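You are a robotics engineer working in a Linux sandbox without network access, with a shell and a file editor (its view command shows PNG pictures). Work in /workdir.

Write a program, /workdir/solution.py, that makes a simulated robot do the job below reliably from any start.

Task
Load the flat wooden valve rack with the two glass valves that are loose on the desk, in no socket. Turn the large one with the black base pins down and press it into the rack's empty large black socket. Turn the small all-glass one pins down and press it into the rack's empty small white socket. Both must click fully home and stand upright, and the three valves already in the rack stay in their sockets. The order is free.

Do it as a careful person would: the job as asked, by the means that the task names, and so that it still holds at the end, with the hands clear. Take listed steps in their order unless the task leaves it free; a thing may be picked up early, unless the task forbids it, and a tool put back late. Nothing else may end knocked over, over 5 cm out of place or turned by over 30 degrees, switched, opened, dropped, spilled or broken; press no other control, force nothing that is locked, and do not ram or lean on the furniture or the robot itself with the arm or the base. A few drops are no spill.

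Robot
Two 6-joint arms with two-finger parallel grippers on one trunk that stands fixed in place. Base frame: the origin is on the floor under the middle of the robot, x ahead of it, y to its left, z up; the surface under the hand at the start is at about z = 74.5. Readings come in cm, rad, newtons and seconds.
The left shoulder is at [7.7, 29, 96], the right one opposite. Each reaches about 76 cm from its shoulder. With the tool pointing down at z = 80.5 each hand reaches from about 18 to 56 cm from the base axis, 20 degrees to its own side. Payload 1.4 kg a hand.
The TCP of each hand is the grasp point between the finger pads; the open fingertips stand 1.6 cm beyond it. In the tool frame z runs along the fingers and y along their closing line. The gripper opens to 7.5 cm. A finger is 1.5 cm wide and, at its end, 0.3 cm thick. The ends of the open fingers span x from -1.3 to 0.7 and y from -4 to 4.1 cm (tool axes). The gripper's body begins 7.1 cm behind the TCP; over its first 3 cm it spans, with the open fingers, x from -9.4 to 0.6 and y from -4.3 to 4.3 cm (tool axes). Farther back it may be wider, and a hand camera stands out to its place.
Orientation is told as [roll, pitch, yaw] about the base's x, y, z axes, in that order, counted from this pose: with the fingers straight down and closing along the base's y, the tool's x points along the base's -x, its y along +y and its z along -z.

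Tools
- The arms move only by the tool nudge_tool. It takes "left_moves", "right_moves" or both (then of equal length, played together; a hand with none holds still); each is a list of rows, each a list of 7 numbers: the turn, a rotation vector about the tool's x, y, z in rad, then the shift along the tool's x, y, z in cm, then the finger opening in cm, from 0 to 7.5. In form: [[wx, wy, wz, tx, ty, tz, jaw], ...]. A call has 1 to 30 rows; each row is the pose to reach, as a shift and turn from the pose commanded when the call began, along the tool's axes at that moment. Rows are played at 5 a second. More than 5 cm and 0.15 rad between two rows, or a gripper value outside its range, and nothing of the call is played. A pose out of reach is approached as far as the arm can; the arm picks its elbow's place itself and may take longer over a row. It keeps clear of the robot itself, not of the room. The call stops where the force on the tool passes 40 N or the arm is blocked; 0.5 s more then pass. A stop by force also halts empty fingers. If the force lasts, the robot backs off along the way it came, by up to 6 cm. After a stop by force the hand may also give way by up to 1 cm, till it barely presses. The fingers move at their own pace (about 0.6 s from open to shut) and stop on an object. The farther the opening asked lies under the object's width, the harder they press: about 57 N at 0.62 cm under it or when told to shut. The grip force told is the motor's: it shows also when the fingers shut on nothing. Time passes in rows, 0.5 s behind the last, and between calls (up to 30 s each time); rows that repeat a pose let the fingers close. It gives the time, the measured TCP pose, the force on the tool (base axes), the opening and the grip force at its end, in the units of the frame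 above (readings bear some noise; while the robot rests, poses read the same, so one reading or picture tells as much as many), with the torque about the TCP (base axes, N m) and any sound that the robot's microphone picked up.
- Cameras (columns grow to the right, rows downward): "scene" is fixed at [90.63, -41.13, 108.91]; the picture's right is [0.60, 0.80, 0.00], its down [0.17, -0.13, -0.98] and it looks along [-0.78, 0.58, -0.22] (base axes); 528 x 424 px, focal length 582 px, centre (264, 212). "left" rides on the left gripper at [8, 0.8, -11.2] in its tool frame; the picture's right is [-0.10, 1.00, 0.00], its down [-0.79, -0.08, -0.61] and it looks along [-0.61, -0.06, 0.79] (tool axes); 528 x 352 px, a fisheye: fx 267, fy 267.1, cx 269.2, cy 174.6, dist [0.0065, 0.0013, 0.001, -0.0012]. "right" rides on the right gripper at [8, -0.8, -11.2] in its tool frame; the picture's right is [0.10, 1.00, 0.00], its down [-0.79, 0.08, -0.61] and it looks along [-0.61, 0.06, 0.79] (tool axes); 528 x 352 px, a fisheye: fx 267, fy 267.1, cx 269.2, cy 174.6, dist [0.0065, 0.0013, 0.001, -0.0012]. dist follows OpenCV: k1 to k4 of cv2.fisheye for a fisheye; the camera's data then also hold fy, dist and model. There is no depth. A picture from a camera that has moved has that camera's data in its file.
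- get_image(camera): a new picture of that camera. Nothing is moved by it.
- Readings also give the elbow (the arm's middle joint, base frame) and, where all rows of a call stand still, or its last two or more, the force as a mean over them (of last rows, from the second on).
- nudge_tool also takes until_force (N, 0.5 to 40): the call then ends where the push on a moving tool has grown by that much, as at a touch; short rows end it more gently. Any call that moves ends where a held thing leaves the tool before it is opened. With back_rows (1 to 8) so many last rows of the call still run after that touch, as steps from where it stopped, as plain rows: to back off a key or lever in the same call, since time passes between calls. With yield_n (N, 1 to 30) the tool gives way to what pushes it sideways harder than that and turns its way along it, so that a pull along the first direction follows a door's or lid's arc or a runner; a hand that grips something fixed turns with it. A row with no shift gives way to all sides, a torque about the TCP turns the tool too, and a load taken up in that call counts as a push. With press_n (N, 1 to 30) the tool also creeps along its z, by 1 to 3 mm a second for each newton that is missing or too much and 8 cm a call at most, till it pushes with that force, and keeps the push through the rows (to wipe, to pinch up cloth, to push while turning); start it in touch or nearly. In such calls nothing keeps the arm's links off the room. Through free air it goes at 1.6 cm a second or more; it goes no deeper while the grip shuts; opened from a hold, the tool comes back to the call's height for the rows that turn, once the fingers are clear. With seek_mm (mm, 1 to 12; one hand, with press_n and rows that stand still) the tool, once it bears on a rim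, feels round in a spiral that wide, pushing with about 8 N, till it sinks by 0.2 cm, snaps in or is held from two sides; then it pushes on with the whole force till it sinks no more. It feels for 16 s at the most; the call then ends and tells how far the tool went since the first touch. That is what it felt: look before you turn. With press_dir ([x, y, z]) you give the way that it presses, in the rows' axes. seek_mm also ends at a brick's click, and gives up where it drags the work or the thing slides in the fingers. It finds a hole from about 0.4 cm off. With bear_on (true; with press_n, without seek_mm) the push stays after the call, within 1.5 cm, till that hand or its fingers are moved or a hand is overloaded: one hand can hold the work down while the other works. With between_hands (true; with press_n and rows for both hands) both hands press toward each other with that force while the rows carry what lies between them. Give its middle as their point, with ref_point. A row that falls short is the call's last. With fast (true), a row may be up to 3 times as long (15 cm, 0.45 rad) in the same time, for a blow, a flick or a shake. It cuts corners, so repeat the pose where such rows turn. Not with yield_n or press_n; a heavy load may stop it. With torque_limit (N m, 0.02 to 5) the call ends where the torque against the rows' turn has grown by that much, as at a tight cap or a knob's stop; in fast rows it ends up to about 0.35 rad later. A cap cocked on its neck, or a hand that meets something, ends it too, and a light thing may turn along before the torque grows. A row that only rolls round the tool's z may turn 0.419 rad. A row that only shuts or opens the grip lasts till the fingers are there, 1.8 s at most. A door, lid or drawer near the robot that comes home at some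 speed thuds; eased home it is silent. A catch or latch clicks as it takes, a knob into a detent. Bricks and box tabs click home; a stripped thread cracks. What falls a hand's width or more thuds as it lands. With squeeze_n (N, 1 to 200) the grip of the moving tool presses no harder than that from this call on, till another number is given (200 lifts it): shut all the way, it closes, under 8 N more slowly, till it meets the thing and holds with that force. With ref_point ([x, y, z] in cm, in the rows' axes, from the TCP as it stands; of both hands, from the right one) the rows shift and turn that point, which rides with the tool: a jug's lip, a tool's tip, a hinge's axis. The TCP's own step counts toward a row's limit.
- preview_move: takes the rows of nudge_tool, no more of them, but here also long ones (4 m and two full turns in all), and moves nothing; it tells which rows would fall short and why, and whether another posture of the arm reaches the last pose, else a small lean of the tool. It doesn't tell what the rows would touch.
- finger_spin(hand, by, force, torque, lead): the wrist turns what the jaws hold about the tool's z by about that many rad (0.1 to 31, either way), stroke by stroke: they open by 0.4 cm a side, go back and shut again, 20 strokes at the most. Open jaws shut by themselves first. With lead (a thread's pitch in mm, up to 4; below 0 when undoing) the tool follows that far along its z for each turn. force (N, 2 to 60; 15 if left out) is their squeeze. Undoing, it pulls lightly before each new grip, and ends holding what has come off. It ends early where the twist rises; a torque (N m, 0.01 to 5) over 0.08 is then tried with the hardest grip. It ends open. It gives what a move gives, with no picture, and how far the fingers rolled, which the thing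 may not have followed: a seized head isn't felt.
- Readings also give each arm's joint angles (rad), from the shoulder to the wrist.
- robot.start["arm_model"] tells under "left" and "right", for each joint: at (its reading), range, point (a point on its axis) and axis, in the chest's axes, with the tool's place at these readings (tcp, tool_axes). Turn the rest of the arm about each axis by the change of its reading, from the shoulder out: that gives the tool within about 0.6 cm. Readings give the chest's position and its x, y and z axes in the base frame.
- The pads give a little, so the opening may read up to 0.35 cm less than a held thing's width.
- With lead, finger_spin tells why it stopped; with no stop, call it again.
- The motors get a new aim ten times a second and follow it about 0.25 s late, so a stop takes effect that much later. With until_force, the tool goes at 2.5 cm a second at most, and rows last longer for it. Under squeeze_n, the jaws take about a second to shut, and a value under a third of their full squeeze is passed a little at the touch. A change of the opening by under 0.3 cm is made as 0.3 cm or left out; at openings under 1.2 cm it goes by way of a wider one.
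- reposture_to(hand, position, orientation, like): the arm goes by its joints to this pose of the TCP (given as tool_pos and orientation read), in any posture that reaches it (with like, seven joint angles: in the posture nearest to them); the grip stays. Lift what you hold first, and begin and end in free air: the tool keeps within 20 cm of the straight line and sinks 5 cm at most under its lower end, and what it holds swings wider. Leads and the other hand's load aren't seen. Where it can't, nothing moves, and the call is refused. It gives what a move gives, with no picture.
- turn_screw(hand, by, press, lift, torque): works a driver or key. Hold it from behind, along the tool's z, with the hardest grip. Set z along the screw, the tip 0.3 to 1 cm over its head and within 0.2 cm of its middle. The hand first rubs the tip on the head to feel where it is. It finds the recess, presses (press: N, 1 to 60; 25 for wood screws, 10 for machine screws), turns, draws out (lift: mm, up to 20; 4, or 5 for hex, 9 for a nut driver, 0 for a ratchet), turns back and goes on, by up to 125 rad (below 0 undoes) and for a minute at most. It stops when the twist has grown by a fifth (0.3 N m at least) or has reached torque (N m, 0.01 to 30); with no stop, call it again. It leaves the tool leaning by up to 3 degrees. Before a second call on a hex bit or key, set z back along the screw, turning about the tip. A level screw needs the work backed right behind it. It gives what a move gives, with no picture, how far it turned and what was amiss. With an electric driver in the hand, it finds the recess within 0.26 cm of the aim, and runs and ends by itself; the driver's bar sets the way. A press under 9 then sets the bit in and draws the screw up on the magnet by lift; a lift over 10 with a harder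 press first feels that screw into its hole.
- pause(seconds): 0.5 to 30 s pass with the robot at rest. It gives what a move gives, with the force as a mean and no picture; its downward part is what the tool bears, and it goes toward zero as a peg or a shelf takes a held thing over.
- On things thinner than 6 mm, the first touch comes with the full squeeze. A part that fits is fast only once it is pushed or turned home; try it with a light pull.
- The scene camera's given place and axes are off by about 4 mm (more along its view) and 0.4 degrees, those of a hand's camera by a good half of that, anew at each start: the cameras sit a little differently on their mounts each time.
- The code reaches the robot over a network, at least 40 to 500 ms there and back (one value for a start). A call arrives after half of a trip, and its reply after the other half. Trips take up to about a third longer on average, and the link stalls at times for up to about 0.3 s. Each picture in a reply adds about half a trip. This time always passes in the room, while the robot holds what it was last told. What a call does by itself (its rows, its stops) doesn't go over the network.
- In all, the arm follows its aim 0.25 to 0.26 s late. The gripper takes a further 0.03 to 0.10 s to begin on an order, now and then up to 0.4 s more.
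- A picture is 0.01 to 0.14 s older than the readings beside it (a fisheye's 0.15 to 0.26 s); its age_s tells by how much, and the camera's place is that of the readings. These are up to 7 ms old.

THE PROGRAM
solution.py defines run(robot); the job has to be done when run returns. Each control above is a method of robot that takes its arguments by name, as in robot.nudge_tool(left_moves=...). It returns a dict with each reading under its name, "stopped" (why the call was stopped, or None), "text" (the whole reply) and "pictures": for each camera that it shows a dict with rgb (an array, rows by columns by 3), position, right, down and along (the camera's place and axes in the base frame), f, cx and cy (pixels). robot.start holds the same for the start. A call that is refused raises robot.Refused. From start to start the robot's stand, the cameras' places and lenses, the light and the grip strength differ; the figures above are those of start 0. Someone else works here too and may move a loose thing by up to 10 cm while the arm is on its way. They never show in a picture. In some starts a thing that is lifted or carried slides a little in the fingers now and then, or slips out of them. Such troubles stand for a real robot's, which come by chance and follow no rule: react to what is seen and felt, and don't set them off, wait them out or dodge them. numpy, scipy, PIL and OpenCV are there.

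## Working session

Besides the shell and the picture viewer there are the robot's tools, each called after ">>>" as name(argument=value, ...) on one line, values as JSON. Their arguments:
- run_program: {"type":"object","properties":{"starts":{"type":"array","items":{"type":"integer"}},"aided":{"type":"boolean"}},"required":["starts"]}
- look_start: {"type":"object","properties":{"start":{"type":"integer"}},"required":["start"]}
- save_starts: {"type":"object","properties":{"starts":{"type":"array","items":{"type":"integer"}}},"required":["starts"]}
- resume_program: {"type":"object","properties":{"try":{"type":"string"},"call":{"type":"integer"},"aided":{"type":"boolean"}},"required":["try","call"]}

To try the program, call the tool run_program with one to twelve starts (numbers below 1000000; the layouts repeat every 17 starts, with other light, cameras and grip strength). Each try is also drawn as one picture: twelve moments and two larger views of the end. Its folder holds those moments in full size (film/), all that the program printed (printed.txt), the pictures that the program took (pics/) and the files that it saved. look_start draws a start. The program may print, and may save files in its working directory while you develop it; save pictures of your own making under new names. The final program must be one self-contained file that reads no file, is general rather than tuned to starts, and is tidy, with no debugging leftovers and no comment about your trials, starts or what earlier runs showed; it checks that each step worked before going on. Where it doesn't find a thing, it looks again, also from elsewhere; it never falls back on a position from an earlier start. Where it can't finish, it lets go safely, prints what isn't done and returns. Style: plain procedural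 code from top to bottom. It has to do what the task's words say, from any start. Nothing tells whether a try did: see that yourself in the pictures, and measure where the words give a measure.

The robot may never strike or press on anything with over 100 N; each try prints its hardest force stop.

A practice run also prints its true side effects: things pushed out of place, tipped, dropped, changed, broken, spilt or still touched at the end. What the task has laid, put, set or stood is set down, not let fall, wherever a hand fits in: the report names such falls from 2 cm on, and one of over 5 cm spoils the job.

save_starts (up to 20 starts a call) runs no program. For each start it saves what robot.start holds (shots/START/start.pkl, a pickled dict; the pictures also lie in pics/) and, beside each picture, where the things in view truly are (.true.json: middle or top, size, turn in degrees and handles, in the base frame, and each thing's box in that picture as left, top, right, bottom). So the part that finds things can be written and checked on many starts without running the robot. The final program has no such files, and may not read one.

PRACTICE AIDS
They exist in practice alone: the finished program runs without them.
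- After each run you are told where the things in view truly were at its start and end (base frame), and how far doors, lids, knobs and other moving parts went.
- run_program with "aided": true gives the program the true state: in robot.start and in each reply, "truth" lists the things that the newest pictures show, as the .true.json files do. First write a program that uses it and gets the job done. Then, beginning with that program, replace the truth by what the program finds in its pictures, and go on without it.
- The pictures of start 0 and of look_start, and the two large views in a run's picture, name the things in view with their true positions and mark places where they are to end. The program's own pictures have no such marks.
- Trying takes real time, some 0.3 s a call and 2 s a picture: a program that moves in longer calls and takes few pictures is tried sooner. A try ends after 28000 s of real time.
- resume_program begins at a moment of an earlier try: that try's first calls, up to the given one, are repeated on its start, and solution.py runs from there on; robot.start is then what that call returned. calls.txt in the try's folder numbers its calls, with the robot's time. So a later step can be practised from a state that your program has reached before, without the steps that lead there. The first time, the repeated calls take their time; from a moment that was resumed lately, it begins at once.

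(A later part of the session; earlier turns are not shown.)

```bash
cd /workdir; cp final_v1.py solution.py; python -m py_compile solution.py && wc -l solution.py; grep -n -i -E "DBG|truth|open\(|pickle|log\(|trial|start [0-9]" solution.py | grep -v "np.log"; sed -n '1071,$p' solution.py | tail -95
```

```text
1260 solution.py
    hand, socket = state["holder"], state["sockets"][kind["name"]]
    heading, square = press_heading(hand, kind), heading_of(rack_axes()[1])
    R, p = upright(heading, socket[:3])
    side = np.clip(heading + 70 * SIDE[hand], square - 45, square + 45)
    before = 4 * UP - circle(9, np.array(heading))
    way = np.vstack([carried_points(hand) @ R.T + p + offset for offset in (0, 4 * UP, before)])
    viewpoint = plan_viewpoint(OTHER[hand], socket[:3] + 2 * UP, side, way)
    travel(hand, R, p + before)
    travel(OTHER[hand], *viewpoint)
    empty = look(OTHER[hand])
    if fit_socket(kind, [empty], socket, [0.6, 0.6, 0.6, 3])[1] < 4:
        raise Lost("its socket is no longer where it was seen")
    move(hand, R, p + 4 * UP)
    press_in(kind, hand, heading, empty)
    state["home"].append(kind)
    straighten(kind, hand)


def set_down(kind):
    """Stands or lays the held valve on a free spot of the desk, whichever keeps the hand more upright."""
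    hand, axis = state["holder"], axis_of(state["held"])
    lying = abs(axis[2]) < 0.6
    R = DOWN @ align(axis, unit(axis * ([1, 1, 0] if lying else UP)))
    spots = np.array([(x, SIDE[hand] * y, state["desk"]) for x in (35, 30) for y in (8, 16, 24, 0)])
    middle = spots[ground(spots, 6).argmin()] + UP * (kind["foot"] if lying else kind["length"] / 2)
    p = middle - R @ state["held"].mean(0)
    travel(hand, R, p + 3 * UP)
    move(hand, R, p, step=0.5, within=0.15)
    state["loose"][kind["name"]] = held_valve()
    let_go(kind)


def load(kind):
    """Brings one valve home, going on from wherever a setback has left it."""
    lost, state["clicked"] = kind["name"] not in state["loose"], False
    for _ in range(6):
        if kind in state["home"]:
            return
        try:
            withdraw()
            if lost and not search(kind):
                print(f"The {kind['name']} or its socket cannot be found.")
                return
            if not state["holder"]:
                pick_up(kind)
            if not press_lean(state["holder"] if held_end(kind) == "head" else OTHER[state["holder"]], kind):
                set_down(kind)
                withdraw()
                pick_up(kind)
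            for _ in range(2):
                if not ready_to_insert(kind):
                    hand_over(kind)
            insert(kind)
        except (Setback, state["robot"].Refused) as setback:
            print(f"Setback with the {kind['name']}: {setback}.")
            state["setbacks"] += 1
            lost = isinstance(setback, Lost) or not state["holder"]


def clear_hands(kind):
    """Lets go of the valve, in its socket or else on the desk, and takes the hands away."""
    for _ in range(3):
        try:
            if state["holder"] and kind in state["home"]:
                let_go(kind)
            withdraw()
            if not state["holder"]:
                return
            set_down(kind)
        except (Setback, state["robot"].Refused) as setback:
            print(f"Setback in letting go of the {kind['name']}: {setback}.")


def report(kind):
    lean = state["leans"].get(kind["name"])
    if kind not in state["home"]:
        print(f"Not done: the {kind['name']} is not in its socket.")
    elif lean is None:
        print(f"The {kind['name']} clicked home, but was not seen after letting go.")
    else:
        print(f"The {kind['name']} clicked home and stands {lean:.0f} degrees off upright.")


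def run(robot):
    state.update(robot=robot, reading=robot.start, model=robot.start["arm_model"], desk=DESK_HEIGHT,
                 chest=np.array(robot.start["chest position"]), errors={hand: np.zeros(18) for hand in HANDS},
                 sockets={}, loose={}, holder=None, clicked=False, home=[], leans={}, views=[], surveys=0, setbacks=0,
                 failed_picks=[])
    state.update(aim={hand: read_joints(hand) for hand in HANDS}, goal={}, lead={hand: np.zeros(6) for hand in HANDS},
                 jaw={hand: 7.5 for hand in HANDS})
    for kind in KINDS:
        if not state["holder"]:
            load(kind)
            clear_hands(kind)
        report(kind)
```

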